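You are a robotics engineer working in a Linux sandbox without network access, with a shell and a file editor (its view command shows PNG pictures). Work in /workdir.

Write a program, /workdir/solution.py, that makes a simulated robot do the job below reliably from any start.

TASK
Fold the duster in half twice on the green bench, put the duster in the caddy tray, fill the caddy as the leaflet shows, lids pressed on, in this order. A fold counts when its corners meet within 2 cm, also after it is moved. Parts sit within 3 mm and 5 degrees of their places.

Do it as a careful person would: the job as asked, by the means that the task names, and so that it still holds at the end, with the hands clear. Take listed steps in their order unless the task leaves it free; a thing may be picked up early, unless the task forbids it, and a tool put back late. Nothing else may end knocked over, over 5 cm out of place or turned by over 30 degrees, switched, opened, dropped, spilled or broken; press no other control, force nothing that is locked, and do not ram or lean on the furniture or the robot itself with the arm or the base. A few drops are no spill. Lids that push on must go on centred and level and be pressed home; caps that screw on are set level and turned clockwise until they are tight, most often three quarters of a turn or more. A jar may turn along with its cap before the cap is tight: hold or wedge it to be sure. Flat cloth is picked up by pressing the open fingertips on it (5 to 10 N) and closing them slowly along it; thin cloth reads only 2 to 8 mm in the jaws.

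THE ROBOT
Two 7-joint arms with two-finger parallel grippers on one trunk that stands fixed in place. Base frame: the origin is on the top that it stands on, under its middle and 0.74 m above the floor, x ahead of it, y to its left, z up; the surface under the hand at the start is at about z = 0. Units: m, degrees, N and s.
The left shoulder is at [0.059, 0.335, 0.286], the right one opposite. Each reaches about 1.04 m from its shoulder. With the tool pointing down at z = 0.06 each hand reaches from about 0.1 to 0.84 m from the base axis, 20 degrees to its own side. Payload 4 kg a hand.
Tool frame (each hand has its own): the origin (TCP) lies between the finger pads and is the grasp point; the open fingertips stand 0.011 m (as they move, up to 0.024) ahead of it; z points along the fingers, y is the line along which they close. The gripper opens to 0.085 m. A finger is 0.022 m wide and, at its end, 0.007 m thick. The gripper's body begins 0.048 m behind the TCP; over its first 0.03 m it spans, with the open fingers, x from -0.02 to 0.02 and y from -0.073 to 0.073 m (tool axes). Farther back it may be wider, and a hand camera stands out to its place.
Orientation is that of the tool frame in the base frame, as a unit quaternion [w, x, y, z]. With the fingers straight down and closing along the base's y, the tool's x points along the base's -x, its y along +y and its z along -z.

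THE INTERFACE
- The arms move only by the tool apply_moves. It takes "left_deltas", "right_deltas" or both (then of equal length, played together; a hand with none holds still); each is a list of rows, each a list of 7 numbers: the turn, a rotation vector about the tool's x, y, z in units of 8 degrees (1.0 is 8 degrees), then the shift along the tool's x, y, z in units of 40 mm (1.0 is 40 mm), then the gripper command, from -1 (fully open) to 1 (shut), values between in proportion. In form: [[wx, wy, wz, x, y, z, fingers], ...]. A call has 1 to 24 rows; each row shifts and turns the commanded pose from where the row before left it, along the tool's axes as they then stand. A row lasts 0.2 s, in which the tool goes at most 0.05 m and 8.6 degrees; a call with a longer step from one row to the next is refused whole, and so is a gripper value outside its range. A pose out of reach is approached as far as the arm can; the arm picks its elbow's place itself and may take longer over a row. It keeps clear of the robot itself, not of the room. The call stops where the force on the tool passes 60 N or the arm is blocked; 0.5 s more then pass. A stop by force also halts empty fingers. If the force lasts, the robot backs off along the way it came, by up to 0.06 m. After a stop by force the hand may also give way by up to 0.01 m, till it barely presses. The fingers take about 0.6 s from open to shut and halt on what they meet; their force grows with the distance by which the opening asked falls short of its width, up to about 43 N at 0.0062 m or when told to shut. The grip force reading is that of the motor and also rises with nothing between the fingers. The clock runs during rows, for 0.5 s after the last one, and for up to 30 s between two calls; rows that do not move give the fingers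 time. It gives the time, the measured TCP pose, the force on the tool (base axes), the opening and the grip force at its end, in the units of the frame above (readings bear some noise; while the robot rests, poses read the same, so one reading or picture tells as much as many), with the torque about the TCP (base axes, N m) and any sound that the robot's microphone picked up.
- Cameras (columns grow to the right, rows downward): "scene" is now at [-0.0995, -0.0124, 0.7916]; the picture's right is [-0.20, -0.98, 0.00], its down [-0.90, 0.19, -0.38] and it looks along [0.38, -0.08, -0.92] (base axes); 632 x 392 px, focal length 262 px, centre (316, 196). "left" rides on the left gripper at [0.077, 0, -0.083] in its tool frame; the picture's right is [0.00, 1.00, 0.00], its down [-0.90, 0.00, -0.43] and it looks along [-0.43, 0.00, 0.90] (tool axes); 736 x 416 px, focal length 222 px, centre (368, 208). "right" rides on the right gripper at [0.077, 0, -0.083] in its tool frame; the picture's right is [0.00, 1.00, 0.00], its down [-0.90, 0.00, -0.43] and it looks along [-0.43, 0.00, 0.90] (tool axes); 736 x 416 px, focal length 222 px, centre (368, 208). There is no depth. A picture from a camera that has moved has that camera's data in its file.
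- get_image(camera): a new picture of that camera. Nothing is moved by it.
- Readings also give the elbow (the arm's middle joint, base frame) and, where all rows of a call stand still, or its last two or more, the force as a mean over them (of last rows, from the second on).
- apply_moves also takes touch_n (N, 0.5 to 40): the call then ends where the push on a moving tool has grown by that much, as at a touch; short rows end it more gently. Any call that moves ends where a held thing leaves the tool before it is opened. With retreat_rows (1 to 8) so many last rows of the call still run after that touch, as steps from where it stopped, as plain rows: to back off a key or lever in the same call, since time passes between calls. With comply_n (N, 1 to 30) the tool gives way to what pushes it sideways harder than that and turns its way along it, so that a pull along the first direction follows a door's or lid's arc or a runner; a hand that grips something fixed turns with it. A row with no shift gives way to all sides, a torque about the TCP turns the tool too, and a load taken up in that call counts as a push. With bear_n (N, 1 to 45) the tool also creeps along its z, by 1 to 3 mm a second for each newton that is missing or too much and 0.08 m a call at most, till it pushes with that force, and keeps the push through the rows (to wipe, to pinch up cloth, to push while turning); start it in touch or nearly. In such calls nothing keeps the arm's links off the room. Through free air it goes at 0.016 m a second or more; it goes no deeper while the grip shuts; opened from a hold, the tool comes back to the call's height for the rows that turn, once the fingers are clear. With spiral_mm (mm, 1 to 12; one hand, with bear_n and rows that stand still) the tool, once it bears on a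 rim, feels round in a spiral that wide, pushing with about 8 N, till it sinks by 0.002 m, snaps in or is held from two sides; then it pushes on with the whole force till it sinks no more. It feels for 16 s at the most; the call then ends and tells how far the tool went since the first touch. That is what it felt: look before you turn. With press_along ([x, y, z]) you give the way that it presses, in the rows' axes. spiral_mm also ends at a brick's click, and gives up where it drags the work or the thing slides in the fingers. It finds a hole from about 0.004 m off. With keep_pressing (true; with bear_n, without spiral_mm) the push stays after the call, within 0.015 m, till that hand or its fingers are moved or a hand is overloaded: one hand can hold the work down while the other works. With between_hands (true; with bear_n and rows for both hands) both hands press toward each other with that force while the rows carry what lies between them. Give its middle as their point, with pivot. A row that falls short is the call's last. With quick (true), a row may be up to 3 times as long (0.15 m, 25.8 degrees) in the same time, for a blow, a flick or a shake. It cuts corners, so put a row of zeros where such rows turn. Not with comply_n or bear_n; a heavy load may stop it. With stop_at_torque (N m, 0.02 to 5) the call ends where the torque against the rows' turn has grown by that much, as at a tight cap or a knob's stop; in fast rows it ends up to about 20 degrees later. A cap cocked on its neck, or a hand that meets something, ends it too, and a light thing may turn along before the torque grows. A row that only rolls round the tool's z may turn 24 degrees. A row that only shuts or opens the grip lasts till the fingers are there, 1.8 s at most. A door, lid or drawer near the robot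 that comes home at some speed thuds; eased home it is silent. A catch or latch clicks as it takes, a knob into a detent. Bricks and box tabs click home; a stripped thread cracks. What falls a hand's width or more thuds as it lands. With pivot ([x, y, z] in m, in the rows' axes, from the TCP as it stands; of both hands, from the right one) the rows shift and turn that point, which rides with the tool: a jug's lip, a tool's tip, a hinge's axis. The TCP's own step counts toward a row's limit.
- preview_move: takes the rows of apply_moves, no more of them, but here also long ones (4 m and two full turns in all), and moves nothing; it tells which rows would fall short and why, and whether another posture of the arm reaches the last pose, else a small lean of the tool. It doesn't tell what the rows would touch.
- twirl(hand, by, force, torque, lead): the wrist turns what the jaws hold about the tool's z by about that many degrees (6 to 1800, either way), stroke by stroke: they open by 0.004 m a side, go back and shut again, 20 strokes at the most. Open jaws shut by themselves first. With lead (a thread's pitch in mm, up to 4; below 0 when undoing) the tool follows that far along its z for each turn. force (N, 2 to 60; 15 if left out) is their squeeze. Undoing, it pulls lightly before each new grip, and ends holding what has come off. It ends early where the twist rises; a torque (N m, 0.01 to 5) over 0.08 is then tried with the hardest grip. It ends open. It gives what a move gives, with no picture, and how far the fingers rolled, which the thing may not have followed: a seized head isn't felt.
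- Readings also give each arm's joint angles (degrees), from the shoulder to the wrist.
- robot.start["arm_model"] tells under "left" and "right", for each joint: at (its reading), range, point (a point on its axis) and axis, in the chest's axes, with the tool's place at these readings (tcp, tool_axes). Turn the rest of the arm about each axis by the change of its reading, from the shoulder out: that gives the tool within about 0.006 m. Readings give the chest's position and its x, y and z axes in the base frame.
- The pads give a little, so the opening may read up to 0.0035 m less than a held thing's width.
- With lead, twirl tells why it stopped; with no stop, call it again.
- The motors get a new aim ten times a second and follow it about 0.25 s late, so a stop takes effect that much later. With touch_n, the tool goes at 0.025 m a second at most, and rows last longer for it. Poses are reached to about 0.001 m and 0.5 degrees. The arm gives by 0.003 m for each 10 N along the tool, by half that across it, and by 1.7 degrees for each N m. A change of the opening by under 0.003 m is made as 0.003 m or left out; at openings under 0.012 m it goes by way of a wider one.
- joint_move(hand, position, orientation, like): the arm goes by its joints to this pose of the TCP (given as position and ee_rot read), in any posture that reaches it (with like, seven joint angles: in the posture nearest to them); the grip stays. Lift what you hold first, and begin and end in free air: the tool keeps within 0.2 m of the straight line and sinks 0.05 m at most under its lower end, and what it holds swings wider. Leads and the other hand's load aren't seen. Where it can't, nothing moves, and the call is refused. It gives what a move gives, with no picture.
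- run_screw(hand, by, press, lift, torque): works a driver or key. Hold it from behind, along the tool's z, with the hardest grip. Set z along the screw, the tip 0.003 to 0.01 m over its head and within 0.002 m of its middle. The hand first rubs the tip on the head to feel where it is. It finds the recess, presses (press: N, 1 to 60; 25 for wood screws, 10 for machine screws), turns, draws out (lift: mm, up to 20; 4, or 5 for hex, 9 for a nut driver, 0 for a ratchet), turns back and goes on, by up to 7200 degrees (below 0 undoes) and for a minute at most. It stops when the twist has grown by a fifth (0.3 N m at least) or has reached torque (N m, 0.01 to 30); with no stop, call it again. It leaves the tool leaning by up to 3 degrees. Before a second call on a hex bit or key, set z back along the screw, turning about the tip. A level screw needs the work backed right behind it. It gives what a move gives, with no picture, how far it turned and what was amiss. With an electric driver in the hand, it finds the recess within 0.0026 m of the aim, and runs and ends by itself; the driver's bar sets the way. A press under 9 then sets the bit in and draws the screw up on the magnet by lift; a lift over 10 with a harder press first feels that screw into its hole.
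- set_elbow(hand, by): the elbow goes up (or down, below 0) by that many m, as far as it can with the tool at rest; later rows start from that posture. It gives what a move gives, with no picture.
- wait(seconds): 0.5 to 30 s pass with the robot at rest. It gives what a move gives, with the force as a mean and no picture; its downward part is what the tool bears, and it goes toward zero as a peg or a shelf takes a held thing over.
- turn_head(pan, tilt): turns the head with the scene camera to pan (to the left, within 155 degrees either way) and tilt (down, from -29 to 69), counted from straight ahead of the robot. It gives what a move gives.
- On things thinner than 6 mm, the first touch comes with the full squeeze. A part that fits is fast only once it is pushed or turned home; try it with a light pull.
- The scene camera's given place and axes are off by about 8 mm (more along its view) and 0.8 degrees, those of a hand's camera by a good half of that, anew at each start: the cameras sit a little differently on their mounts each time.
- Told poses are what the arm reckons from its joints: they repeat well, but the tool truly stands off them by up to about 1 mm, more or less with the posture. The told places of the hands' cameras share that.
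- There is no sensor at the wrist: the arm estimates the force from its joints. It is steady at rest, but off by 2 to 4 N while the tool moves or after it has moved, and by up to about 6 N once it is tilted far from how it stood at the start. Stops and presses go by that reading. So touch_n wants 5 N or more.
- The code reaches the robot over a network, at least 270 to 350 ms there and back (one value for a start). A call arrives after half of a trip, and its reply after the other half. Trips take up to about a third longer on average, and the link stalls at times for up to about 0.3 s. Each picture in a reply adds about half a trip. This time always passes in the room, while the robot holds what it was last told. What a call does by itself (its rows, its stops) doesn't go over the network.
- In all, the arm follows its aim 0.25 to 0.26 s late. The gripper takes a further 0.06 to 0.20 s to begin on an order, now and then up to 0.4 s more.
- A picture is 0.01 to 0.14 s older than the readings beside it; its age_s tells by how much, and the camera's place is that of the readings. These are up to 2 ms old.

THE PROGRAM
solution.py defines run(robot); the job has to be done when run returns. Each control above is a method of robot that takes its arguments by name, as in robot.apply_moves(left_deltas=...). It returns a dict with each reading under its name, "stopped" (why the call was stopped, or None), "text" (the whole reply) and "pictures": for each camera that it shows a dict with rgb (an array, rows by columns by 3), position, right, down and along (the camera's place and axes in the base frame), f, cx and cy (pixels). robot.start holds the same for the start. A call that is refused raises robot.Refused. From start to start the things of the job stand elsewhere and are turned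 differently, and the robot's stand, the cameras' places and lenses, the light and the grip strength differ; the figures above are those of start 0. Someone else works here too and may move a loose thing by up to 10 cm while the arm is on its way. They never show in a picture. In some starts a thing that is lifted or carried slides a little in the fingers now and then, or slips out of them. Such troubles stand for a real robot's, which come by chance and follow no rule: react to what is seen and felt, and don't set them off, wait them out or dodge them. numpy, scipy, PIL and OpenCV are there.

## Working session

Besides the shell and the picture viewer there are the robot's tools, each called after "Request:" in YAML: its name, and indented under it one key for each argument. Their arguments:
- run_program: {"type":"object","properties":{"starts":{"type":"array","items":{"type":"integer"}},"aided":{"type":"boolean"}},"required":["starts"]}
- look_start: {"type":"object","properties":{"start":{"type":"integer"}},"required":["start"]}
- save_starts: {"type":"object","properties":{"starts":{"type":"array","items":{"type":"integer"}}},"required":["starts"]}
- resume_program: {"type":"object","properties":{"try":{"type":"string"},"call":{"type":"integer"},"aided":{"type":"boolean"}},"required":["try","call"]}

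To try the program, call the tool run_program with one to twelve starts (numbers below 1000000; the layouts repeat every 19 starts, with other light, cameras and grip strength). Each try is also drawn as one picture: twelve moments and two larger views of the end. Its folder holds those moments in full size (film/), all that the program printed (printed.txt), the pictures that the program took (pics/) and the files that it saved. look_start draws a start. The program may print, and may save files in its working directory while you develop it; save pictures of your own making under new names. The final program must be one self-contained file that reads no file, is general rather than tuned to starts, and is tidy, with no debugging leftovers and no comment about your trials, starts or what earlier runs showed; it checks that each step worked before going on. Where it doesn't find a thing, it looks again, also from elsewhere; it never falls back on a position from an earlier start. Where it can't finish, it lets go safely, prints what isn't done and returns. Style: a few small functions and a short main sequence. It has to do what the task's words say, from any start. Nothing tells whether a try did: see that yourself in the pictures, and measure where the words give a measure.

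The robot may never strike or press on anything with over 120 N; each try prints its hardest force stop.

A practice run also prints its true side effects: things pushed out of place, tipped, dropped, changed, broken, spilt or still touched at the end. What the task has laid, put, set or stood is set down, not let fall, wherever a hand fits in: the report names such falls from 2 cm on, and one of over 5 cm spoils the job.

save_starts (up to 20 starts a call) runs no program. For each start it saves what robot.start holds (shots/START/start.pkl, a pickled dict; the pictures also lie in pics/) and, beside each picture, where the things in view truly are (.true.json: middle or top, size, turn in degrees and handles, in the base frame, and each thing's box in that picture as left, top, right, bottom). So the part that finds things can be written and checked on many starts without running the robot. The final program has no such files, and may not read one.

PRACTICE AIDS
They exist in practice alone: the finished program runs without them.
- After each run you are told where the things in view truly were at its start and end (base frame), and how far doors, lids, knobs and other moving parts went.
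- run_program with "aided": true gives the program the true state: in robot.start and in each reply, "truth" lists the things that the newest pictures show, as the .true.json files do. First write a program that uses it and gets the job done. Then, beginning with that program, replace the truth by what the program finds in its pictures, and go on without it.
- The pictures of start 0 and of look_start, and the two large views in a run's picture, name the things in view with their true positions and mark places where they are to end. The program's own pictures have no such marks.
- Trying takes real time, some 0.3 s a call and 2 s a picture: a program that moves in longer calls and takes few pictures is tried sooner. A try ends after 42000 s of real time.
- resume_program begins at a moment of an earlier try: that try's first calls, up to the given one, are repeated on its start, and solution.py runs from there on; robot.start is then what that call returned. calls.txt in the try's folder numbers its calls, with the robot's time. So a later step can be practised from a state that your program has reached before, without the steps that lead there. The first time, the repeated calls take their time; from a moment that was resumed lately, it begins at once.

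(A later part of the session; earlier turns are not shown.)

```bash
cd /workdir && python3 - <<'E'
import pickle,sys
sys.path.insert(0,'dev')
from t_pinch import *
L=load('runs/025_start0')
T=L[125][2]['truth']; T=T['things'] if isinstance(T,dict) else T
print([t for t in T if t['name']=='duster'])
E
for f in dev/exp*.py; do echo "== $f"; head -c 420 $f; echo; done
```

```text
[{'name': 'duster', 'centre': [0.415, 0.259, 0.005], 'corners': [[0.352, 0.331, 0.001], [0.34, 0.192, 0.002], [0.496, 0.19, 0.001], [0.494, 0.336, 0.021]], 'top_z': 0.028, 'own_corners': [[0.478, 0.193, 0.001], [0.497, 0.196, 0.001], [0.496, 0.19, 0.001], [0.454, 0.181, 0.004]], 'lies_open': 0.27}]
== dev/exp1.py
def tip(point,R): return pose(np.array(point)-R[:,2]*.0245,R)
def xy0(p,z=0): return np.array([p[0],p[1],z])
def pinch(rig,targets,opening=.035,bear=8,then={}):
    rig.jaws({h:opening for h in targets})
    low={}
    for h,(p,R) in targets.items():
        low[h]=tip(xy0(p,.003+.011*abs(R[2,0])),R)
        rig.travel(h,shifted(low[h],Z*.06),low[h],*then.get(h,[]))
    rig.glide({h:[low[h]] for h in targets},.08)
  
== dev/exp10.py
import os
def T(rig,tag,cam='scene',ref=None):
    rig.robot.get_image(camera=cam); t=true_things(rig,'duster')
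    if not t: log(tag,'unseen'); return
    C=np.array(t[0]['own_corners']); D=norm(C[:,None]-C)
    log(tag,rig.robot.n,'t',rig.robot.t,'open',t[0]['lies_open'],'top',t[0]['top_z'],mm(C-(C[2]*[1,1,0] if ref is None else ref)),'near',mm(np.sort(D)[:,1]),'max',mm(D.max()),'c2',mm(C[2]))
    return C,np.array
== dev/exp11.py
F=lambda f,o,h,st,z:dict(force=f,open=o,hover=h,stroke=st,stow_z=z)
VAR={0:F(8,.045,.0045,'shut',.005),1:F(8,.045,.0045,'open',.003),2:F(5,.045,.003,'shut',.005),3:F(8,.055,.003,'open',.003),4:F(8,.035,.0045,'shut',.003),5:F(5,.045,.0045,'open',.005),
6:F(8,.045,.003,'shut',.003),7:F(8,.055,.0045,'shut',.005),8:F(8,.035,.003,'open',.005),9:F(8,.045,.003,'open',.005),10:F(5,.045,.0045,'shut',.003),11:F(8,.045,.003,'sh
== dev/exp2.py
def tip(point,R): return pose(np.array(point)-R[:,2]*.0245,R)
def xy0(p,z=0): return np.array([p[0],p[1],z])
def near_yaw(yaw,ref): return ref+(yaw-ref+90)%180-90
def pinch(rig,targets,opening=.035,bear=8,then={}):
    rig.jaws({h:opening for h in targets})
    low={}
    for h,(p,R) in targets.items():
        low[h]=tip(xy0(p,.003+.011*abs(R[2,0])),R)
        rig.travel(h,shifted(low[h],Z*.06),low[h],*then.get(h,[]
== dev/exp3.py
def tip(point,R): return pose(np.array(point)-R[:,2]*.0245,R)
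def near_yaw(yaw,ref): return ref+(yaw-ref+90)%180-90
def tips_of(rig,hands=HANDS): return {h:apply(rig.tool(h),(0,0,.0245)) for h in hands}
def st(rig,tips,yaws,leans,square=False):
    F,bad=rig.stance(tips,yaws,leans,square)
    if bad>.008: log('  stance short',bad,{h:np.round(p,3).tolist() for h,p in tips.items()})
    return F
def pinch(rig,points,ya
== dev/exp4.py
def run(robot):
    rig=Rig(Spy(robot)) if 'arm_model' in robot.start else None
    if rig is None:
        st0=pickle.load(open('/workdir/shots/5/start.pkl','rb')); robot.start.update(arm_model=st0['arm_model']); rig=Rig(Spy(robot))
    c=np.array([.415,-.207,.026]); rig.caddy=pose(c)
    C=true_duster(rig,'left'); h='left'
    tests=[(1,'edge',.03,.008,0),(1,'edge',.03,.021,0),(1,'edge',.02,.015,0),(1,'edge',.04,.0
== dev/exp5.py
VAR={0:('bis',.035,.014),1:('edge',.04,.010),5:('bis',.03,.011),9:('edge',.035,.012),2:('bis',.035,.014),3:('edge',.04,.010)}
def cloth(rig,c):
    rig.var=VAR.get(which(rig),VAR[0]); log(rig.var)
    spread(rig,c); fold1(rig,c); fold2(rig,c)
def grips(rig,A,B,side):
    kind,op,ins=rig.var; e=unit(level(A-B)); d=turn(Z,90*side)@e
    if kind=='bis': return np.array([A+unit(d-e)*ins,B+unit(d+e)*ins]),45*side,op,e,d
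 
== dev/exp6.py
def cloth(rig,c):
    c=level(c)
    rig.robot.get_image(camera='scene')
    def view(h,x,y,z,yaw,lean):
        rig.travel(h,pose(c+[x,y,z],downward(yaw,lean))); look(rig,h); log(h,x,y,yaw,'call',rig.robot.n,'t',rig.robot.t,np.degrees(rig.joints(h)).round())
    rig.glide({h:[pose(level(rig.tool(h)[:3,3],.24),downward())] for h in HANDS})
    view('left',-.02,.5,.2,0,-15)
    view('right',-.0,-.08,.17,0,-10)
    L=t
== dev/exp7.py
def truth_of(rig,part,m):
    T=rig.robot.truth or []; T=T['things'] if isinstance(T,dict) else T
    T=[t for t in T if t['name'].split()[-1]==part.name.split()[-1] and t['name'].split()[0] in('small','polish','shine') and ('bottle' not in part.name or part.name in t['name'])]
    return min(T,key=lambda t:norm(m-t['centre'])) if T else None
def note(rig,tag,part,frame,q,ref):
    m=part.middle(frame); T=truth_of(ri
== dev/exp8.py
VAR={0:{},1:dict(sweep=(.005,.010)),2:dict(press=8),3:dict(rise=(.15,.10),pinch=.045,inset=.014,short=(.033,.033)),
     5:dict(rise=(.15,.10),sweep=(.005,.010),press=15),9:dict(side=(.025,.025,.032,.013)),
     7:dict(pinch=.035,inset=.010,short=(.025,.025),stow=(.05,.015)),10:dict(rise=(.15,.10),side=(.03,.03,.035,.013),sweep=(.006,.012))}
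def run(robot):
    rig=Rig(Spy(robot)); P.update(VAR.get(which(rig),{})); l
== dev/exp9.py
import os
def T(rig,tag,cam='scene',ref=None):
    rig.robot.get_image(camera=cam); t=true_things(rig,'duster')
    if not t: log(tag,'unseen'); return
    C=np.array(t[0]['own_corners']); D=norm(C[:,None]-C)
    log(tag,rig.robot.n,'t',rig.robot.t,'open',t[0]['lies_open'],'top',t[0]['top_z'],mm(C-(C[2]*[1,1,0] if ref is None else ref)),'near',mm(np.sort(D)[:,1]),'max',mm(D.max()),'c2',mm(C[2]))
    return C,np.array
== dev/exp_base.py
def tip(point,R): return pose(np.array(point)-R[:,2]*.0245,R)
def near_yaw(yaw,ref): return ref+(yaw-ref+90)%180-90
def tips_of(rig,hands=HANDS): return {h:apply(rig.tool(h),(0,0,.0245)) for h in hands}
def tips2(rig): return np.array(list(tips_of(rig).values()))
def st(rig,tips,yaws,leans,square=False):
    F,bad=rig.stance(tips,yaws,leans,square)
    if bad>.008: log('  stance short',bad,{h:np.round(p,3).tolist() f
```

```bash
cd /workdir && sed -n '/^def fold/,/^def stow/p' dev/old_85_flip.py | head -70; for s in $(ls runs | grep '^016' | sed 's/.*start//'); do echo "-- $s"; cut -c8-170 runs/016_start$s/log.txt | grep -iE "fold|gap|stow|^ *\{" | head -7; done; python3 dev/t_grip.py 025 0:-2,10:-2,1:-2,9:-2 2>&1 | tail -1
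```

```text
def fold(rig, view, layers):
    """Fold the duster in half: leftwards when it is flat, and then away from the robot."""
    axis, size = view.box
    ahead, across = (axis, np.cross(Z, axis))[::1 if layers > 1 and size[0] > size[1] else -1]
    k = layers - 1
    leans = ((0, 0), (5, -25))[k]
    corners = np.array([level(view.corner_towards(side * across - ahead).point) for side in (1, -1)])
    insets = P['side'][2 * k:2 * k + 2]
    tips = corners + P['inset'] * ahead + np.outer([-insets[0], insets[1]], across)
    raised_tips = tips + P['rise'][k] * Z + (0.01 if P['rise'][k] < 0.15 else -0.01) * ahead + (0.15 - P['rise'][k]) * 1.5 * ahead
    lift = [holding(rig, p, leans=leans) for p in (tips + 0.02 * Z, raised_tips)]
    pinch(rig, view, holding(rig, tips, leans=leans, square=True), [*lift, holding(rig, tips + 0.17 * ahead + 0.02 * Z, leans=leans)], P['pinch'])
    carry(rig, lift, 0.08)
    span = norm(tips[0] - tips[1])
    for stage in (((0.3, 0.83), (0.6, 0.57)), ((0.85, 0.27), (0.96, 0.14)), ((1, 0),)):
        left, right = (level(far_corner(rig, hand, ahead, side * across)) for hand, side in zip(HANDS, (1, -1)))
        cnote(rig, 'aim', HANDS, (ahead, across), left, right)
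        line = unit(left - right)
        forward = unit(ahead - line * (ahead @ line))
        goal = left - np.outer([insets[0], insets[0] + span], line) - P['short'][k] * forward
        carry(rig, [holding(rig, (raised_tips + share * (goal - raised_tips)) * [1, 1, 0] + max(height * P['rise'][k], P['land'][k]) * Z, leans=leans)
                    for share, height in stage], 0.06)
    cnote(rig, 'landed', HANDS, (ahead, across))
    landed = tips_of(rig)
    release(rig, HANDS, 0.035 * forward, P['land'][k] - P['sweep'][k], P['press'])
    cnote(rig, 'released', HANDS, (ahead, across), tips=landed)


def stow(rig, view):
-- 0
 VIEW 114 t 252.3 layers 2 [457,442] [306,151] 9 fill 0.96 hem 6 open 0.51 top 0.02 GAP [19,14] z[20,1,1,6]
 VIEW 144 t 313.2 layers 4 [436,453] [155,152] 4 fill 0.97 hem 12 open 0.26 top 0.027 GAP 30 [[10,4,16],[-14,-4,27],[0,0,1],[-11,-3,2]]
 VIEW 165 t 368.6 layers 4 [415,80] [164,154] -6 fill 0.91 hem 22 open 0.25 top 0.054 GAP 45 [[45,0,19],[15,2,48],[0,0,19],[15,-4,23]]
-- 1
 VIEW 77 t 164.7 layers None [594,379] [144,179] 6 fill 0.76 hem 66 open 0.23 top 0.051 GAP 64 [[3,-64,5],[-25,-33,27],[0,0,1],[17,-26,1]]
 VIEW 93 t 192.3 layers None [602,373] [147,185] 3 fill 0.76 hem 67 open 0.23 top 0.048 GAP 63 [[7,-63,1],[-25,-34,27],[0,0,1],[16,-26,1]]
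 VIEW 109 t 221.0 layers None [606,367] [169,165] 7 fill 0.79 hem 61 open 0.26 top 0.046 GAP 79 [[-32,-14,25],[-58,-9,28],[0,0,1],[14,-26,1]]
 END the duster is not folded and in the tray
-- 10
 VIEW 95 t 197.9 layers 2 [453,454] [308,146] -2 fill 0.95 hem 5 open 0.49 top 0.021 GAP [22,12] z[21,1,3,15]
 VIEW 125 t 248.9 layers 4 [571,443] [151,151] 32 fill 0.98 hem 10 open 0.27 top 0.024 GAP 32 [[2,3,2],[-14,-13,24],[0,0,1],[-3,4,3]]
 VIEW 147 t 307.1 layers 4 [411,77] [156,147] -8 fill 0.92 hem 12 open 0.23 top 0.049 GAP 36 [[33,-5,19],[28,-7,41],[0,0,19],[17,0,19]]
-- 2
 VIEW 101 t 213.8 layers 2 [441,460] [308,156] 5 fill 0.93 hem 21 open 0.51 top 0.016 GAP [33,7] z[15,1,1,3]
 VIEW 134 t 286.1 layers 4 [415,474] [164,164] 13 fill 0.93 hem 14 open 0.28 top 0.022 GAP 212 [[12,7,1],[-103,-171,6],[0,0,1],[3,-4,2]]
-- 3
 VIEW 103 t 228.0 layers 2 [463,448] [308,149] 5 fill 0.95 hem 12 open 0.5 top 0.023 GAP [25,22] z[14,1,5,19]
 VIEW 135 t 284.4 layers 4 [534,455] [153,150] 9 fill 0.97 hem 21 open 0.26 top 0.027 GAP 34 [[-14,-4,19],[-20,-18,24],[0,0,4],[-17,3,9]]
 VIEW 158 t 340.8 layers None [340,77] [163,177] 0 fill 0.82 hem 17 open 0.24 top 0.058 GAP 26 [[23,-2,31],[8,-9,39],[0,0,19],[0,3,21]]
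-- 5
 END the duster is not folded and in the tray
-- 7
 7 {'pinch': 0.035, 'inset': 0.01, 'short': (0.025, 0.025), 'stow': (0.05, 0.015)}
 END the duster is not folded and in the tray
-- 9
 VIEW 101 t 233.7 layers 2 [464,452] [306,151] 11 fill 0.95 hem 9 open 0.51 top 0.016 GAP [16,14] z[13,1,2,9]
 VIEW 132 t 293.6 layers 4 [445,447] [165,149] 27 fill 0.92 hem 27 open 0.27 top 0.029 GAP 195 [[5,-28,5],[-91,-172,18],[0,0,2],[-8,-6,10]]
```

View /workdir/v/a.png

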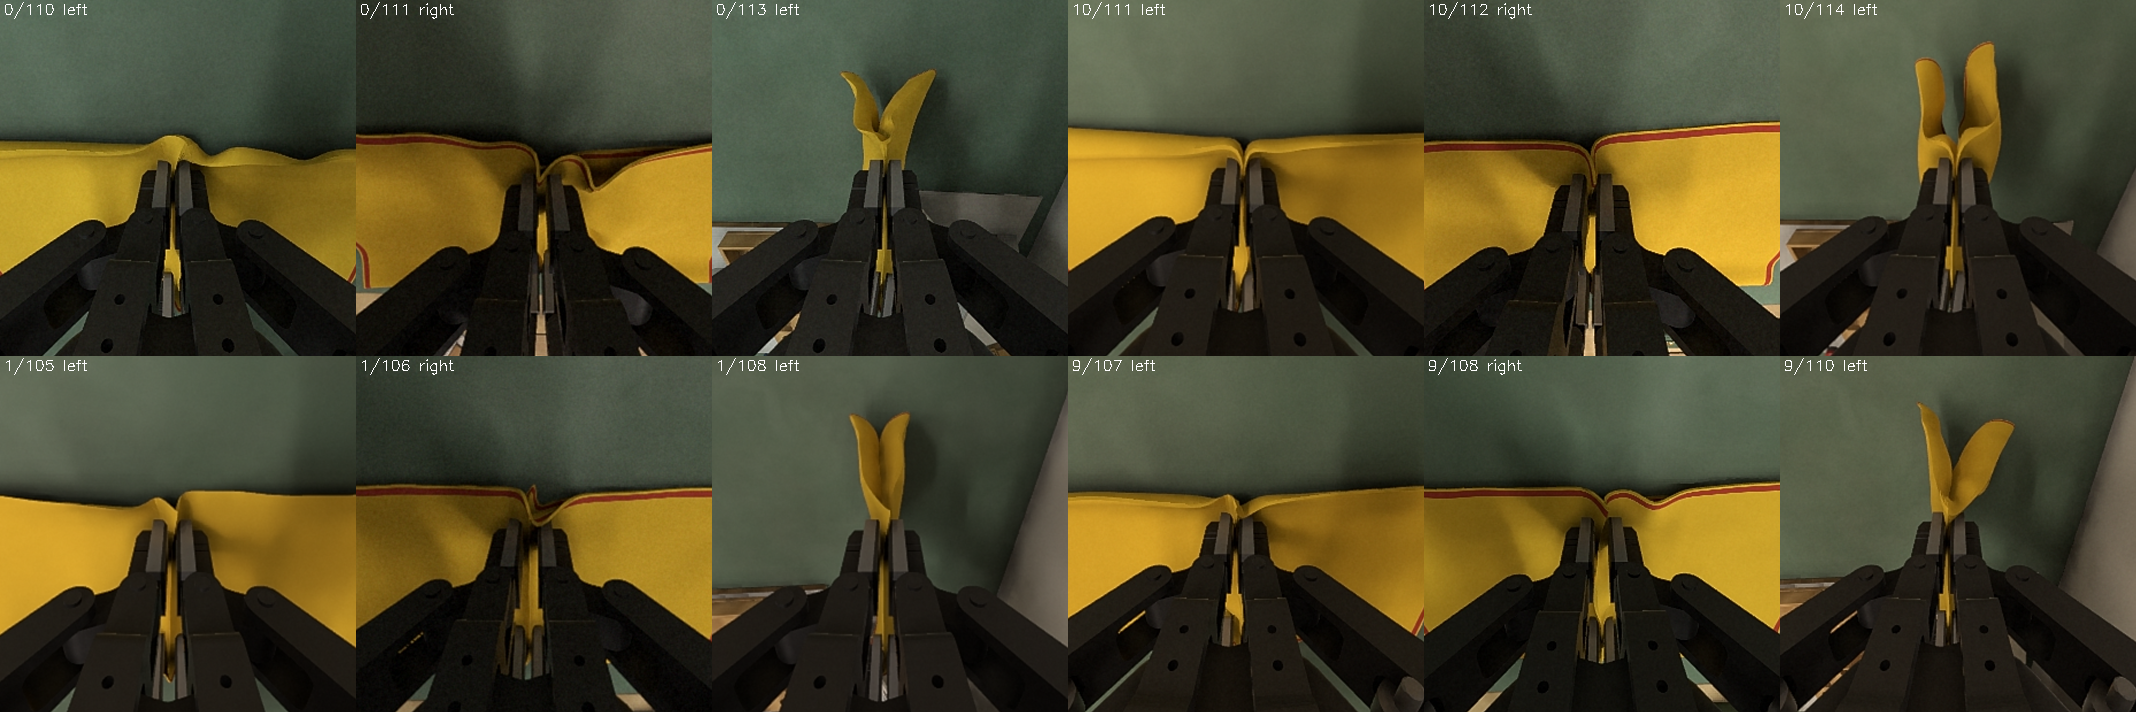

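```bash
cd /workdir && cat > dev/t_f1.py <<'E'
# t_f1.py run starts : fold 1, top minus bottom corner at each stage (along the way; across), and the cloth's top z
import sys; sys.path.insert(0,'/workdir/dev')
from t_pinch import *
def dus(d):
    T=d['truth']; T=T['things'] if isinstance(T,dict) else T
    t=[t for t in T if t['name']=='duster'][0]; return np.array(t['own_corners'])*1000,t['top_z']*1000
for s in sys.argv[2].split(','):
    run=f'runs/{sys.argv[1]}_start{s}'; L=load(run); txt=open(run+'/log.txt').read(); m=re.search(r'VIEW (\d+) t \d+ L 2',txt)
    if not m: continue
    n=int(m[1]); pre=txt[:m.start()]; pre=pre[pre.rfind('VIEW'):]; o=s+' w'+' '.join(re.findall(r'hung ([\d.]+ [\d.]+)',pre)).replace('0.00','')
    for k,i in [(a[0],int(b)) for a,b in re.findall(r'(hung|laid|smoothed)(?: [\d.]+ [\d.]+)? (\d+) \[\[',pre)]+[('V',n)]:
        C,top=dus(L[i][2])
        o+=f' |{k} '+' '.join(str((C[a]-C[b]).round().astype(int).tolist()).replace(', ',',') for a,b in((2,1),(3,0)))+(f' t{top:.0f}' if k!='h' else '')
    print(o)
E
python3 dev/t_f1.py 025 0,1,2,3,4,5,6,7,8,9,10,11; python3 dev/t_views.py 025 0,1,9,10,11,5 -3: 6
```

```text
0 w19 26 |h [5,-1,-1] [5,-1,-8] |l [5,-21,0] [5,-22,0] t24 |s [7,-8,0] [5,-12,0] t15 |V [7,-8,0] [5,-12,0] t15
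1 w23 23 |h [1,-2,2] [-1,-6,-5] |l [1,-6,0] [-1,-7,2] t22 |V [0,-6,1] [-2,-6,2] t14
2 w19 26 |h [2,-1,-2] [2,-3,-4] |l [-1,-20,0] [1,-11,2] t20 |s [-1,-21,0] [1,-11,2] t26 |V [-1,-21,0] [1,-11,2] t26
3 w25 25 |h [-2,0,-3] [3,-12,-3] |l [4,-10,0] [3,-14,0] t21 |V [4,-10,0] [3,-14,0] t16
4 w23 23 |h [5,0,3] [6,-7,-4] |l [5,-7,-1] [6,-5,-2] t22 |s [5,-4,-1] [5,-3,-2] t13 |V [5,-4,-1] [5,-3,-2] t13
5 w2 24 |h [-1,0,-3] [1,-3,-3] |l [-2,-22,0] [1,-11,3] t22 |V [0,-12,0] [1,-8,2] t15
6 w28 21 |h [5,0,2] [3,-7,-1] |l [4,-5,1] [3,-6,3] t22 |s [6,-3,1] [3,-4,3] t8 |V [6,-3,1] [3,-4,3] t8
7 w23 23 |h [4,-1,-1] [4,-4,-7] |l [4,-17,0] [5,-20,2] t24 |s [5,-12,0] [4,-22,2] t28 |V [5,-12,0] [4,-22,2] t28
8 w21 21 |h [5,0,-2] [0,-3,-4] |l [2,-16,0] [-1,-9,3] t21 |V [4,-1,1] [1,-5,3] t6
9 w24 24 |h [5,-3,-1] [3,0,-9] |l [4,-15,1] [4,-18,0] t25 |V [5,-9,3] [4,-13,0] t17
10 w2 2 |h [6,-9,3] [5,-28,-6] |l [7,-7,10] [8,-26,1] t26 |s [6,-5,10] [6,-25,1] t15 |V [6,-5,10] [6,-25,1] t15
11 w23 23 |h [6,-1,-2] [4,-5,-6] |l [6,-9,0] [6,-20,0] t23 |s [6,-9,0] [4,-19,0] t14 |V [6,-9,0] [4,-19,0] t14
```

View /workdir/v/a.png

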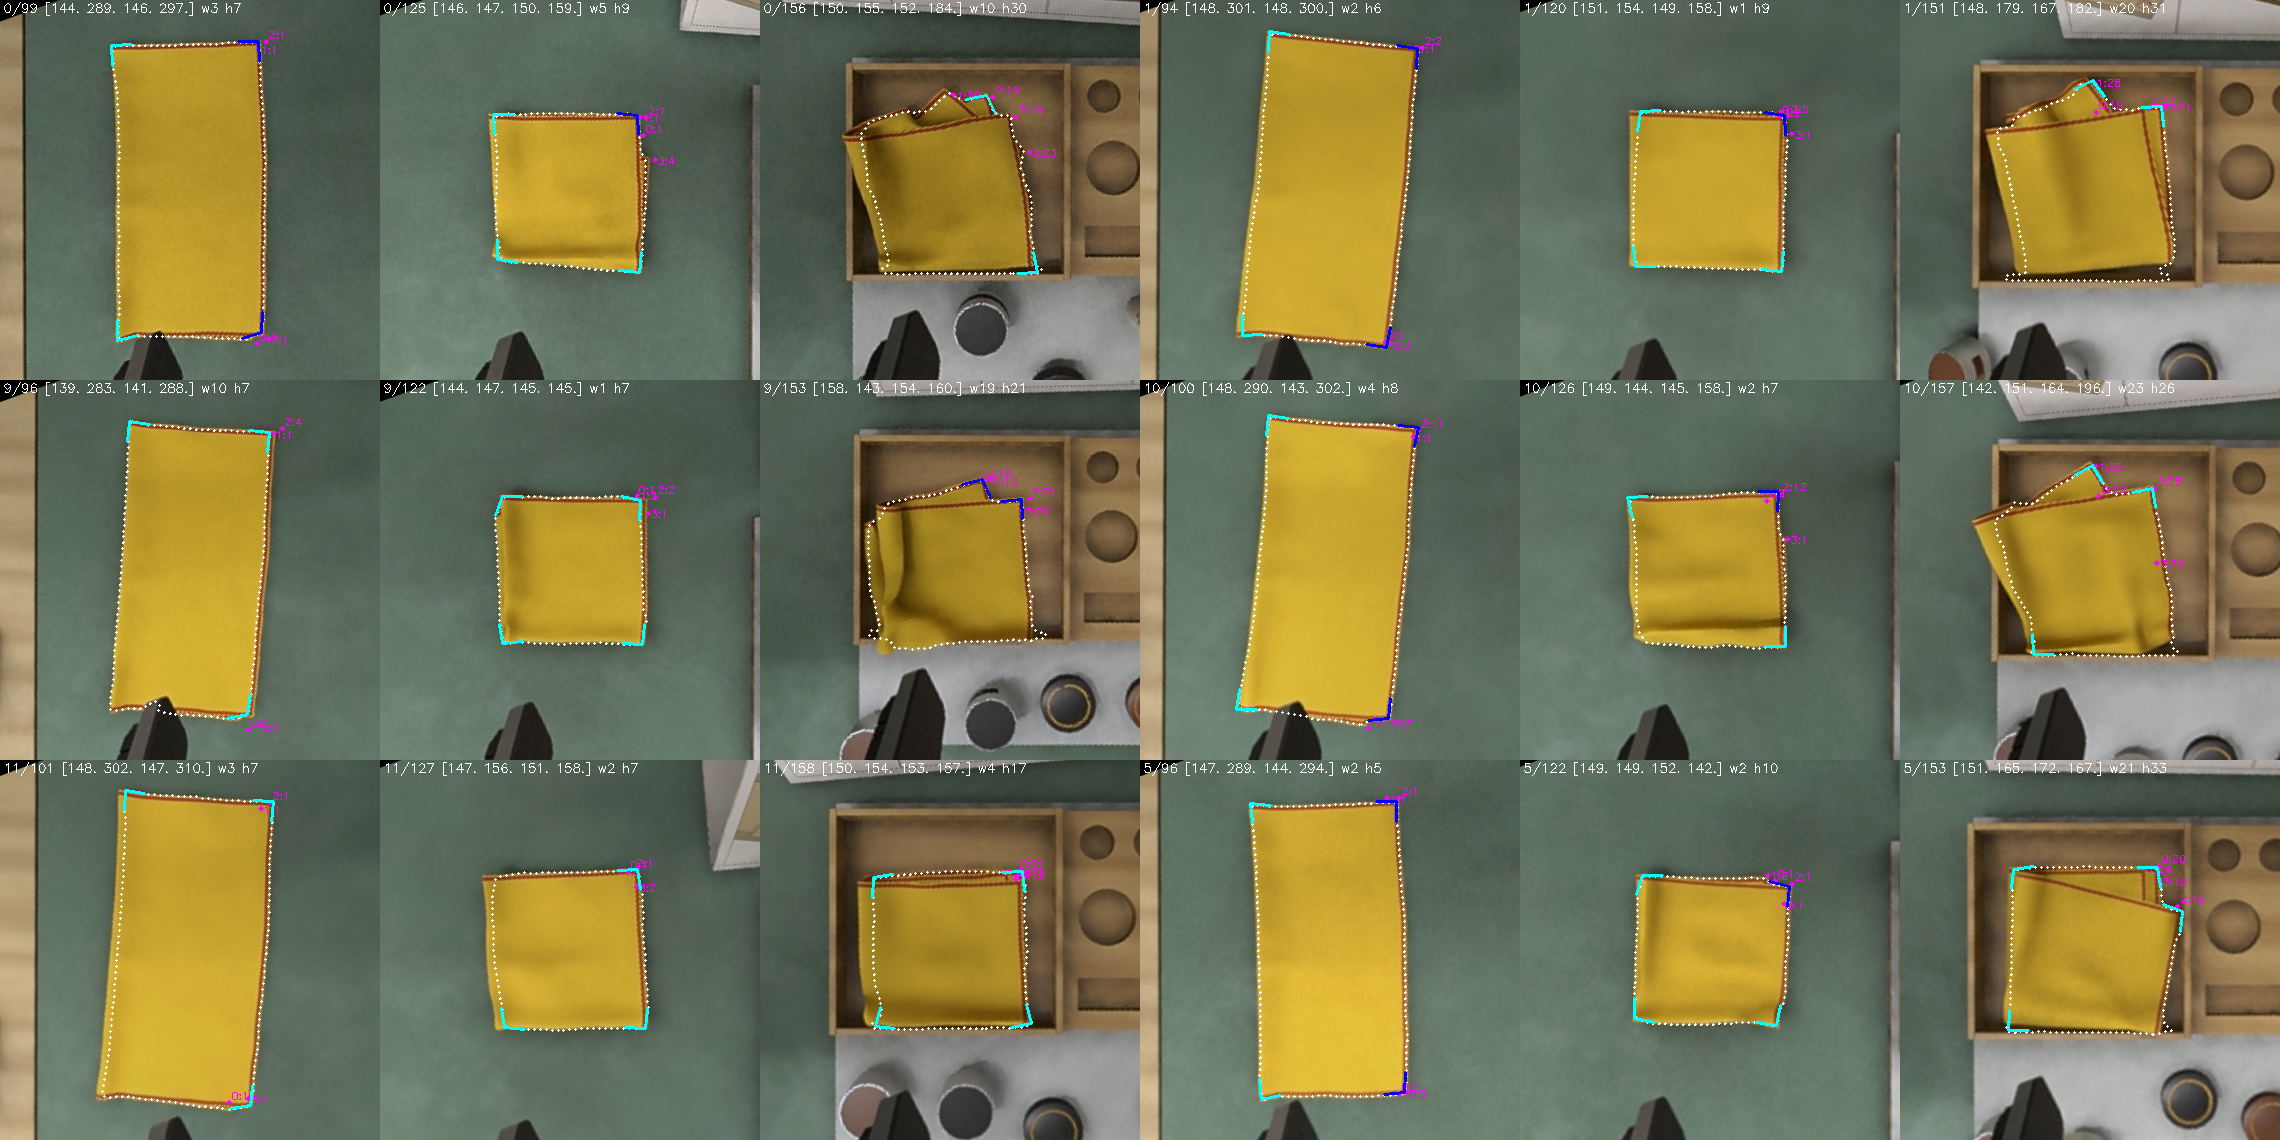

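```bash
cd /workdir && cp src/85_cloth.py dev/old_85_v5.py && tail -22 dev/exp10.py | cut -c1-260; grep -n "def look" -A22 src/40_see.py | head -50; grep -n "def let_go" -A16 src/70_fill.py; for s in 0 1 2 3 4 5 6 7 8 9 10 11; do echo -n "$s: "; grep -oE "hung 0\.[0-9]{3} 0\.[0-9]{3} -?1|VIEW [0-9]+ t [0-9]+ L [A-Za-z0-9]+" runs/025_start$s/log.txt | sed -E 's/hung [0-9.]+ [0-9.]+/way/; s/VIEW /V/; s/ t [0-9]+ L /:/' | tr '\n' ' '; echo; done
```

```text
    up=[bar(rig,mid,ang,span,.03,tw[1]),bar(rig,(mid+start)/2,ang,span,.15,tw[1])]
    down=[bar(rig,start+s*d,90,span,z,tw[1]) for s,z in lay_path(.125,drag,.008)]
    pinch2(rig,bar(rig,mid,ang,span,0,tw[1],True),up+down,op[1]); T(rig,'pinch2','left')
    carry(rig,up+down[:1],.08); T(rig,'hang2','left')
    carry(rig,down[1:],.08); T(rig,'laid2','left')
    release(rig,HANDS,.0*d); above(rig,.40,cy+.37,.2)
    C,K,m=T(rig,'FOLD2','left')
    mid=end; start=np.array([c[0]+.10,cy+.079,0])
    up=[bar(rig,mid,90,span,.03,tw[1]),bar(rig,mid+.04*X,90,span,.19,tw[1]),bar(rig,start-.03*X,90,span,.19,tw[1])]
    down=[bar(rig,start+s*d,90,span,z,tw[1]) for s,z in ((0,.17),(.005,.15),(.035,.135),(.07,.11),(.135,.05),(.165,.027))]
    pinch2(rig,bar(rig,mid,90,span,0,tw[1],True),up+down,op[2]); T(rig,'pinch3','left')
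    carry(rig,up+down[:1],.1); T(rig,'hang3','left')
    carry(rig,down[1:],.08); T(rig,'laid3','left')
    release(rig,HANDS,.0*d); above(rig,c[0]-.02,cy+.08,.2)
    T(rig,'TRAY','left')
def run(robot):
    rig=Rig(Spy(robot)); log(os.getcwd())
    C,K,m=T(rig,'flat'); c=np.array(true_things(rig,'care caddy')[0]['centre']); rig.room=Room(pose(level(c)),pose(level(c)))
    try:
        dab(rig,C[3]+.012*unit(level(m-C[3])),200,(8,30)); C,K,m=T(rig,'flat')
        folds(rig,c,C,m)
    except Trouble as e: log('END',e); print(e)
119:def look(rig, camera):
120-    return picture_of(rig, camera, rig.robot.get_image(camera=camera)["pictures"][camera])
121-
122-
128:def let_go(rig, hand):
129-    """Open the fingers a little and lift the hand clear."""
130-    with suppress(Trouble):
131-        rig.jaws({hand: min(rig.width(hand) + 0.016, FULL_OPEN)}, 3)
132-    with suppress(Trouble):
133-        rig.glide({hand: [raised(rig.tool(hand), min(rig.tool(hand)[2, 3] + 0.07, 0.16))]}, 0.08)
134-
135-
136-def fit_part(rig, part):
137-    """Get a part into its place, and a lid pressed on."""
138-    rig.heard.clear()
139-    for _ in range(12):
140-        try:
141-            if part.frame is None:
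142-                survey(rig, rig.parts[rig.parts.index(part):])
143-            elif not part.seated(rig.room.caddy):
144-                move_part(rig, part)
0: V29:None V44:None way -1 V68:None V99:2 V125:4 V156:None 
1: V29:None V44:None way -1 V68:None V94:2 V120:4 V151:None 
2: V30:None V44:None way -1 V69:None V100:2 V126:None 
3: V34:None V49:None way -1 V73:None V99:2 V125:4 
4: V31:None V45:None V61:None V76:None V107:2 V133:None 
5: V31:None V46:None way -1 V70:None V96:2 V122:4 V153:None 
6: V32:None V47:None way -1 V71:None V102:2 V128:None 
7: V32:None V47:None way -1 V71:None V102:2 V128:4 V159:None 
8: V29:None V44:None way -1 V68:None V94:2 V120:None 
9: V31:None V46:None way -1 V70:None V96:2 V122:4 V153:None 
10: V30:None V45:None way -1 V69:None V100:2 V126:4 V157:None 
11: V31:None V46:None way -1 V70:None V101:2 V127:4 V158:4 
```

```bash
cd /workdir && python3 - <<'E'
import sys,re; sys.path.insert(0,'dev')
from ed import sub
sub('src/30_rig.py','''    def stance(self, tips, yaws, leans, square=False):
        """Poses that put shut fingertips on given points, leaning as little off the wish as reach and room allow.

        Square hands keep both fingertips level. Also gives the worst shortfall, in metres."""
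        hands, shut = list(tips), hand_balls(0.02)[hand_balls(0.02)[:, 2] < -0.015]
        wish = np.array([(leans[h], 0.0) for h in hands])

        def poses(tilts):
            axes = [downward(yaws[h], *tilt) for h, tilt in zip(hands, tilts.reshape(-1, 2) * [1, not square])]
''','''    def stance(self, tips, yaws, slants, square=False):
        """Poses that put shut fingertips on given points, with lean and roll as near the wish as reach and room allow.

        Square hands keep the roll that is asked for. Also gives the worst shortfall, in metres."""
        hands, shut = list(tips), hand_balls(0.02)[hand_balls(0.02)[:, 2] < -0.015]
        wish = np.array([slants[h] for h in hands], float)

        def poses(tilts):
            axes = [downward(yaws[h], *tilt) for h, tilt in zip(hands, np.where([True, not square], tilts.reshape(-1, 2), wish))]
''')
s=open('src/85_cloth.py').read()
s=re.sub(r'P = dict\(.*\)\n',"P = dict(flap=0.045, top=-1, tilt=35, low=0.013, out=0.03, inset1=0.02, closed=0.012, inset=0.03, tent=0.05, open2=0.035, force2=0, stage=1, hover2=0.0,\n         stow_inset=0.007, stow_open=0.035, stow_z=0.0, stow_force=0, stow_tilt=0, scoop=0)\n",s,1)
a,b=s.index('def holding('),s.index('def tips_of(')
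s=s[:a]+'''def holding(rig, tips, yaws, slants=((0, 0), (0, 0)), square=False):
    """Poses that put the shut fingertips of the left hand, or of both, on these points."""
    poses, shortfall = rig.stance(*(dict(zip(HANDS, column)) for column in (tips, yaws, slants)), square)
    if shortfall > 0.015:
        raise NoRoom("the hands have no room there")
    return poses


def abreast(rig, middle, height, line, square=False, twist=None, tilt=0):
    """Poses for both hands at the ends of a line from the right one to the left one. Close together, both cameras stand outside.

    A tilt moves the wrists to the right of that line."""
    tips = level(middle, height) + np.outer([0.5, -0.5], line)
    twist = twist or 180 * (norm(line) > 0.135)
    return holding(rig, tips, bearing(line) + np.array([180, twist]), ((3, -tilt), (-3, -tilt)) if twist else ((6, -tilt), (6, tilt)), square)


'''+s[b:]
a,b=s.index('def trail('),s.index('def first_fold(')
s=s[:a]+'''def trail(rig, end, span):
    """Poses that lay hanging cloth down by its crease: it lands at a slant, and is dragged so that all its layers stay taut."""
    path = ((0.2, 0.165, 0.3), (0.19, 0.142, 0.3), (0.13, 0.12, 0.5), (0.1, 0.096, 0.7), (0.04, 0.04, 1), (0, P['low'], 1))
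    return [abreast(rig, end + back * Y, height, span * X, tilt=share * P['tilt']) for back, height, share in path]


def lay_off(rig):
    """Open the slanting fingers a little and draw them off the crease, so that it falls flat."""
    rig.jaws(dict.fromkeys(HANDS, 0.016), 3)
    off = {h: [shifted(rig.tool(h), step) for step in (-P['out'] * Y, 0.05 * Z - P['out'] * Y)] for h in HANDS}
    try:
        rig.glide(off, 0.05)
    except Slipped:    # cloth that still leant on a finger
        rig.glide({h: path[-1:] for h, path in off.items()}, 0.05)


def halving(rig, middle, line, end):
    """Poses that lift the cloth by a line across its middle, and those that then lay it down on its side."""
    down = trail(rig, end, norm(line))
    start = end + 0.2 * Y
    return [abreast(rig, middle, 0.05, line), abreast(rig, (middle + start) / 2, 0.17, line),
            abreast(rig, start, 0.17, norm(line) * unit(unit(line) + X)), down[0]], down[1:]


def lay(rig, up, down):
    carry(rig, up)
    cnote(rig, f'hung {rig.width("left")} {rig.width("right")}', HANDS)
    look(rig, 'right')
    carry(rig, down, 0.08)
    cnote(rig, 'laid', HANDS)
    look(rig, 'right')
    lay_off(rig)


def fold_once(rig, view, ends, *_):
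    """Fold the duster in half: pick it up by both ends of its middle line, and lay it down on its side."""
    middle, line, end = ends.mean(axis=0), (ends[0] - ends[1]) - 2 * P['inset1'] * unit(ends[0] - ends[1]), beside(rig, 0.47, 0.33)
    up, down = halving(rig, middle, line, end)
    pinch(rig, view, abreast(rig, middle, 0, line, square=True), up + down, bear_n=8)
    lay(rig, up, down)
    return end + 0.06 * Y


def fold_again(rig, view, ends, *_):
    """Fold the doubled duster across. Lifting its crease raises both layers into a ridge for the other hand."""
    inward = unit(ends[0] - ends[1])
    tips = ends + np.outer([-P['inset'], P['closed']], inward)
    middle, line, end = tips.mean(axis=0), tips[0] - tips[1], beside(rig, rig.room.caddy[0, 3], 0.33)
    up, down = halving(rig, middle, line, end)
    grips = abreast(rig, middle, 0, line, square=True)
    if P['stage']:
        come_down(rig, view, grips, up + down, 0.045)
        rig.glide({"left": [shifted(rig.tool("left"), 0.04 * Z)]}, 0.08)
        shut_on(rig, ["right"], bear_n=8)
        cnote(rig, f'first {rig.width("right")}', HANDS)
        rig.glide({"right": [shifted(rig.tool("right"), P['tent'] * Z)]}, 0.05)
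        rig.jaws({"left": P['open2']})
        cnote(rig, f'tent {rig.width("right")}', HANDS)
        look(rig, 'right')
        rig.glide({"left": [shifted(grips["left"], (0.005 + P['hover2']) * Z)]}, 0.05)
        shut_on(rig, ["left"], **({'bear_n': P['force2']} if P['force2'] else {}))
        cnote(rig, f'pinched {rig.width("left")} {rig.width("right")}', HANDS)
    else:
        pinch(rig, view, grips, up + down, bear_n=8)
    look(rig, 'right')
    lay(rig, up, down)
    return end + 0.06 * Y


'''+s[b:]
a,b=s.index('def pinch('),s.index('def release(')
s=s[:a]+'''def shut_on(rig, hands, **press):
    """Close the fingers slowly along the cloth."""
    start, opening = rig.command(hands[0]), rig.opening[hands[0]]
    fingers = np.r_[np.full(3, start), np.linspace(start, 1, round(opening / 0.0045)), 1]
    rig.opening.update(dict.fromkeys(hands, 0))
    with suppress(Slipped):    # layers that shift between the closing fingers
        rig.play(dict.fromkeys(hands, np.c_[np.zeros((len(fingers), 6)), fingers]), **press)
    rig.play(dict.fromkeys(hands, [[0] * 6 + [1]]))
    log('  pinched', rig.robot.n, [(rig.width(h), round(angle_between(rig.tool(h)[:3, 2], -Z))) for h in hands])
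    if min(rig.width(h) for h in hands) < 0.0008:
        raise Trouble("the fingers closed on nothing")


def pinch(rig, view, grips, onward, opening=0.045, **press):
    """Bring the open fingertips down to the cloth and take hold of it."""
    come_down(rig, view, grips, onward, opening)
    shut_on(rig, list(grips), **press)
    cnote(rig, f'pinched {rig.width("left")} {rig.width("right")}', grips)


'''+s[b:]
a,b=s.index('def stow('),s.index('def loosen(')
s=s[:a]+'''def stow(rig, view):
    """Draw the folded duster by its last crease over the tray's wall. It never hangs free, so its inner layers stay in."""
    far, near = view.quad[[3, 0]]
    middle, line = (far + near) / 2 + P['stow_inset'] * unit(np.cross(Z, far - near)), far - near - 0.05 * unit(far - near)
    path = ((0.23, 0.055, 0.5), (0.19, 0.065, 0.5), (0.08, 0.058, 0.8), (0.02, 0.018 + P['low'], 1))
    way = [abreast(rig, middle - 0.02 * Y, 0.02, line, tilt=P['stow_tilt'])]
    way += [abreast(rig, apply(rig.room.caddy, (0, y, 0)), z, norm(line) * X, tilt=share * P['tilt']) for y, z, share in path]
    pinch(rig, view, abreast(rig, middle, P['stow_z'], line, square=True, tilt=P['stow_tilt']), way, P['stow_open'], **({'bear_n': P['stow_force']} if P['stow_force'] else {}))
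    look(rig, 'right')
    carry(rig, way[:3], 0.06)
    cnote(rig, f'hung {rig.width("left")} {rig.width("right")}', HANDS)
    carry(rig, way[3:], 0.06)
    cnote(rig, 'laid', HANDS)
    look(rig, 'right')
    P['out'] = 0.012
    lay_off(rig)
    return apply(rig.room.caddy, (0, 0.079, 0))


'''+s[b:]
s=s.replace('halve(rig, view, *second_fold(view))','fold_again(rig, view, *second_fold(view))').replace('halve(rig, view, *fold)','fold_once(rig, view, *fold)')
open('src/85_cloth.py','w').write(s)
open('dev/exp12.py','w').write('''import os
def run(robot):
    s=int(os.getcwd().split('start')[-1].split('_')[0]); st0=pickle.load(open(f'/workdir/shots/{s%19}/start.pkl','rb')); robot.start.update(arm_model=st0['arm_model'])
    Q=open('/workdir/dev/queue.txt').read().strip().split('\\n'); open('/workdir/dev/queue.txt','w').write('\\n'.join(Q[1:] or Q)); v=eval('dict('+Q[0]+')'); P.update(v); log(s,v)
    rig=Rig(Spy(robot)); rig.folded=v.get('folded',0); rig.robot.get_image(camera='scene')
    c=level(true_things(rig,'care caddy')[0]['centre']); L=true_things(rig,'caddy leaflet')[0]['centre'][1]-c[1]; rig.room=Room(pose(c),pose(c),(L-.225,L+.225))
    rig.robot.get_image(camera='left'); m=level(true_things(rig,'duster')[0]['centre'])
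    try: do_duster(rig,m)
    except Trouble as e: log('END',e)
    except Exception:
        import traceback; log('CRASH',traceback.format_exc())
    rig.robot.turn_head(pan=-150,tilt=-25); rig.robot.get_image(camera='scene')
''')
t=open('dev/t_dry.py').read()
t=re.sub(r"    wrap\('halve'.*\n","    wrap('fold_once',lambda *a:S.update(poly=rect(.47,.39,.288,.144,0)))\n    wrap('fold_again',lambda *a:S.update(poly=rect(c[0],.39,.144,.144,0)))\n",t)
open('dev/t_dry.py','w').write(t)
E
sed -n 105,120p src/40_see.py; dev/build.sh dev/cloth_notes.py dev/exp12.py && python3 dev/t_dry.py 0 1 2 4 2>&1 | grep -vE "agree|VIEW|drag|draw|spread"
```

```text
    if camera not in rig.white:
        rig.white[camera] = white_of(rgb)
    axes = Rotation.from_matrix(np.transpose([shot["right"], shot["down"], shot["along"]])).as_matrix()
    before, after = rig.mount.get(camera, (np.eye(4), np.eye(4)))
    picture = Picture(rgb / rig.white[camera], before @ pose(shot["position"], axes) @ after, shot["f"],
                      np.array([shot["cx"], shot["cy"]]) - 0.5, np.pad(np.ones(np.subtract(rgb.shape[:2], 4), np.uint8), 2))
    for hand in HANDS:
        for piece in hand_hulls(rig.width(hand)):
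            corners = apply(rig.tool(hand), piece)
            if hand == camera or ((corners - picture.camera[:3, 3]) @ axes[:, 2]).min() > 0.01:
                cv2.fillConvexPoly(picture.free, cv2.convexHull(picture.project(corners).clip(-9000, 9000).astype(np.int32)), 0)
    return picture


def look(rig, camera):
    return picture_of(rig, camera, rig.robot.get_image(camera=camera)["pictures"][camera])
start 0 [ 0.415 -0.107  0.   ]
  t 26.83871229012341
[    1]   pinched 33 [(0.002, 8), (0.002, 11)]
[    3]   pinched 52 [(0.002, 3), (0.002, 3)]
   !! call 58 left clear -0.011 slack 45.6 reached True [-20.  62. -62.  79.  46.  66. -42.] [0.595 0.197 0.087]
   fold_once 38 s, cpu 0.9
   !! call 60 left clear -0.014 slack 45.6 reached True [-20.  62. -62.  79.  46.  66. -42.] [0.595 0.197 0.087]
   !! call 61 left clear -0.007 slack 33.0 reached True [-30.  21. -69. 109.  38.  60. -75.] [0.445 0.223 0.25 ]
[    4]    left ok 36
[    4]    right dies at row 13 of 28 [0.376, 0.3754, 0.1924] alive 3 reached True clear -0.0061 room -0.0061 5 slack 25.5501 jump 0.2083 [81.0, 57.0, 41.0, 48.0, 141.0, -61.0, -5.0]
[    4] TROUBLE the arms cannot work together there
END 
  t 151.44421977360426
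start 1 [ 0.365 -0.157  0.   ]
  t 27.39581389660082
[    1]   pinched 33 [(0.002, 9), (0.002, 11)]
[    3]   pinched 52 [(0.002, 3), (0.002, 3)]
   !! call 57 left clear -0.012 slack 16.4 reached True [ 17.  67. -42.  54.  55.  96. -54.] [0.596 0.131 0.085]
   fold_once 35 s, cpu 0.9
[    4]    left ok 35
[    4]    right dies at row 12 of 28 [0.3495, 0.3093, 0.1939] alive 16 reached True clear -0.0025 room -0.0025 5 slack 20.6688 jump 0.2099 [80.0, 54.0, 39.0, 50.0, 146.0, -73.0, 6.0]
[    4] TROUBLE the arms cannot work together there
END 
  t 155.72504825438602
start 2 [ 0.415 -0.207  0.   ]
  t 26.88723372633047
[    2]   pinched 34 [(0.002, 8), (0.002, 10)]
[    3]   pinched 53 [(0.002, 3), (0.002, 3)]
   !! call 58 left clear -0.014 slack 21.4 reached True [ 23.  65. -31.  49.  42.  91. -50.] [0.596 0.084 0.086]
   fold_once 36 s, cpu 1.3
   !! call 60 left clear -0.014 slack 21.4 reached True [ 23.  65. -31.  49.  42.  91. -50.] [0.596 0.084 0.086]
   !! call 61 left clear -0.01 slack 23.2 reached True [  6.  20. -41. 101.  31.  61. -79.] [0.445 0.123 0.25 ]
[    4]    left ok 35
[    5]    right dies at row 15 of 28 [0.3695, 0.2978, 0.1918] alive 2 reached True clear -0.0049 room -0.0049 5 slack 23.8211 jump 0.1502 [80.0, 55.0, 44.0, 51.0, 143.0, -73.0, -21.0]
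[    5] TROUBLE the arms cannot work together there
END 
  t 155.3173760065636
start 4 [ 0.415 -0.157  0.   ]
  t 32.6264826477303
[    2]   pinched 32 [(0.002, 9), (0.002, 11)]
[    3]   pinched 51 [(0.002, 3), (0.002, 3)]
   !! call 54 left clear -0.005 slack 29.5 reached True [ 17.  51. -25.  99.  74.  50. -87.] [0.585 0.166 0.035]
   !! call 57 left clear -0.017 slack 42.3 reached True [ 18.  48. -29.  95.  67.  56. -81.] [0.584 0.136 0.084]
   fold_once 37 s, cpu 1.0
   !! call 63 left clear -0.009 slack 46.7 reached True [ 18.  48. -29.  95.  67.  56. -81.] [0.584 0.136 0.084]
[    5]    left ok 35
[    5]    right dies at row 14 of 28 [0.372, 0.3374, 0.1924] alive 1 reached True clear -0.0032 room -0.0032 5 slack 24.5426 jump 0.1682 [80.0, 56.0, 43.0, 48.0, 142.0, -69.0, -13.0]
[    5] TROUBLE the arms cannot work together there
END 
  t 165.8058405416968<stdin>:23: DeprecationWarning: 'count' is passed as positional argument
```

```bash
cd /workdir && python3 - <<'E'
import sys,re; sys.path.insert(0,'dev')
from ed import sub
sub('src/85_cloth.py','beside(rig, 0.47, 0.33)','beside(rig, 0.47, 0.37)','beside(rig, rig.room.caddy[0, 3], 0.33)',"beside(rig, P['x2'], 0.31)","flap=0.045,","flap=0.045, x2=0.48,",
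'''way = [abreast(rig, middle - 0.02 * Y, 0.02, line, tilt=P['stow_tilt'])]''','''way = [abreast(rig, middle - 0.015 * Y, 0.02, line, tilt=P['stow_tilt']), abreast(rig, apply(rig.room.caddy, (0, 0.26, 0)), 0.025, norm(line) * X, tilt=P['stow_tilt'])]''',
'way[:3]','way[:4]','way[3:]','way[4:]')
sub('dev/t_dry.py','rect(.47,.39,.288,.144,0)','rect(.47,.43,.288,.144,0)','rect(c[0],.39,.144,.144,0)',"rect(ns['P']['x2'],.37,.144,.144,0)")
E
dev/build.sh dev/cloth_notes.py dev/exp12.py && python3 dev/t_dry.py 0 1 2 4 2>&1 | grep -vE "agree|VIEW|drag|draw|spread|pinched"; cat dev/why.py | head -30
```

```text
start 0 [ 0.415 -0.107  0.   ]
  t 26.83871229012341
   !! call 57 left clear -0.018 slack 36.8 reached True [ -5.  57. -42.  72.  43.  75. -43.] [0.596 0.229 0.087]
   fold_once 36 s, cpu 1.0
   !! call 59 left clear -0.018 slack 36.8 reached True [ -5.  57. -42.  72.  43.  75. -43.] [0.596 0.229 0.087]
   !! call 60 left clear -0.011 slack 30.7 reached True [-30.  13. -56. 111.  27.  53. -59.] [0.445 0.263 0.25 ]
[    4] TROUBLE the hands have no room there
END 
  t 148.44249649057923
start 1 [ 0.365 -0.157  0.   ]
  t 27.39581389660082
   !! call 57 left clear -0.012 slack 13.8 reached True [ 16.  68. -41.  56.  59.  98. -55.] [0.596 0.169 0.083]
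   fold_once 36 s, cpu 0.9
   fold_again 60 s, cpu 1.1
   stow 50 s, cpu 2.3
  t 281.43185592590095
start 2 [ 0.415 -0.207  0.   ]
  t 26.88723372633047
   !! call 58 left clear -0.005 slack 18.6 reached True [ 26.  66. -26.  52.  47.  93. -52.] [0.594 0.119 0.083]
   fold_once 36 s, cpu 0.9
   !! call 60 left clear -0.005 slack 18.6 reached True [ 26.  66. -26.  52.  47.  93. -52.] [0.594 0.119 0.083]
   fold_again 59 s, cpu 1.2
   stow 32 s, cpu 0.6
  t 267.69691297868087
start 4 [ 0.415 -0.157  0.   ]
  t 32.6264826477303
   !! call 56 left clear -0.016 slack 29.2 reached True [  9.  60. -37.  65.  46.  83. -50.] [0.596 0.175 0.086]
   fold_once 36 s, cpu 0.8
   !! call 58 left clear -0.016 slack 29.2 reached True [  9.  60. -37.  65.  46.  83. -50.] [0.596 0.175 0.086]
   !! call 59 left clear -0.012 slack 30.6 reached True [-17.  15. -51. 109.  29.  56. -67.] [0.445 0.213 0.25 ]
   !! call 83 left clear -0.031 slack 33.7 reached True [ 27.  54. -13.  68.  25.  78. -47.] [0.533 0.114 0.086]
   fold_again 60 s, cpu 1.2
   !! call 86 left clear -0.026 slack 33.7 reached True [ 27.  54. -13.  68.  25.  78. -47.] [0.533 0.114 0.086]
   !! call 87 left clear -0.016 slack 35.5 reached True [ 21.  15. -15. 103.  19.  55. -65.] [0.455 0.153 0.25 ]
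   stow 45 s, cpu 1.2
  t 278.44853303411617
def why(rig,hand,frames):
    arm=rig.arms[hand]
    for k,f in enumerate(frames):
        q=arm.postures(f)
        if not len(q): log('  frame',k,'no IK'); continue
        centres,radii=rig.body(hand,q); other=HANDS[hand=='left']
        o,orad=rig.body(other,rig.joints(other)[None])
        room=(rig.room.distance(centres)-radii); 
        D=norm(centres[:,:,None]-o[0][None,None])-radii[None,:,None]-orad[None,None]
        i=np.argmax(np.minimum(rig.clearance(hand,q),arm.slack(q)/300))
        a,b=np.unravel_index(D[i].argmin(),D[i].shape)
        log('  frame',k,f[:3,3],'n',len(q),'clear',rig.clearance(hand,q)[i],'slack',arm.slack(q)[i],'room',room[i].min(),int(room[i].argmin()),'other',D[i].min(),int(a),int(b),centres[i,a],o[0,b],np.degrees(q[i]).round())
_travel=Rig.travel
def _tr(self,hand,*frames,**k):
    try: return _travel(self,hand,*frames,**k)
    except Trouble:
        why(self,hand,frames); raise
Rig.travel=_tr
def why_trace(rig,h,rows,alone):
    arm=rig.arms[h]; q=arm.postures(rows[0])
    if not len(q): return log('  ',h,'no IK at start')
    alive=np.ones(len(q),bool)
    for k,f in enumerate(rows):
        m,reached=arm.solve(f,q,6); cl=rig.clearance(h,m,alone); sl=arm.slack(m); jump=np.abs(m-q).max(1)
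        ok=alive&reached&(cl>-.002)&(sl>0)&(jump<.45)
        if not ok.any():
            i=np.flatnonzero(alive)[np.argmax(np.minimum(cl,sl/300)[alive])]; c,r=rig.body(h,m[i][None]); room=rig.room.distance(c[0])-r
            return log('  ',h,'dies at row',k,'of',len(rows),f[:3,3],'alive',alive.sum(),'reached',reached[i],'clear',cl[i],'room',room.min(),int(room.argmin()),'slack',sl[i],'jump',jump[i],np.degrees(m[i]).round())
        alive,q=ok,m
    log('  ',h,'ok',alive.sum())
```

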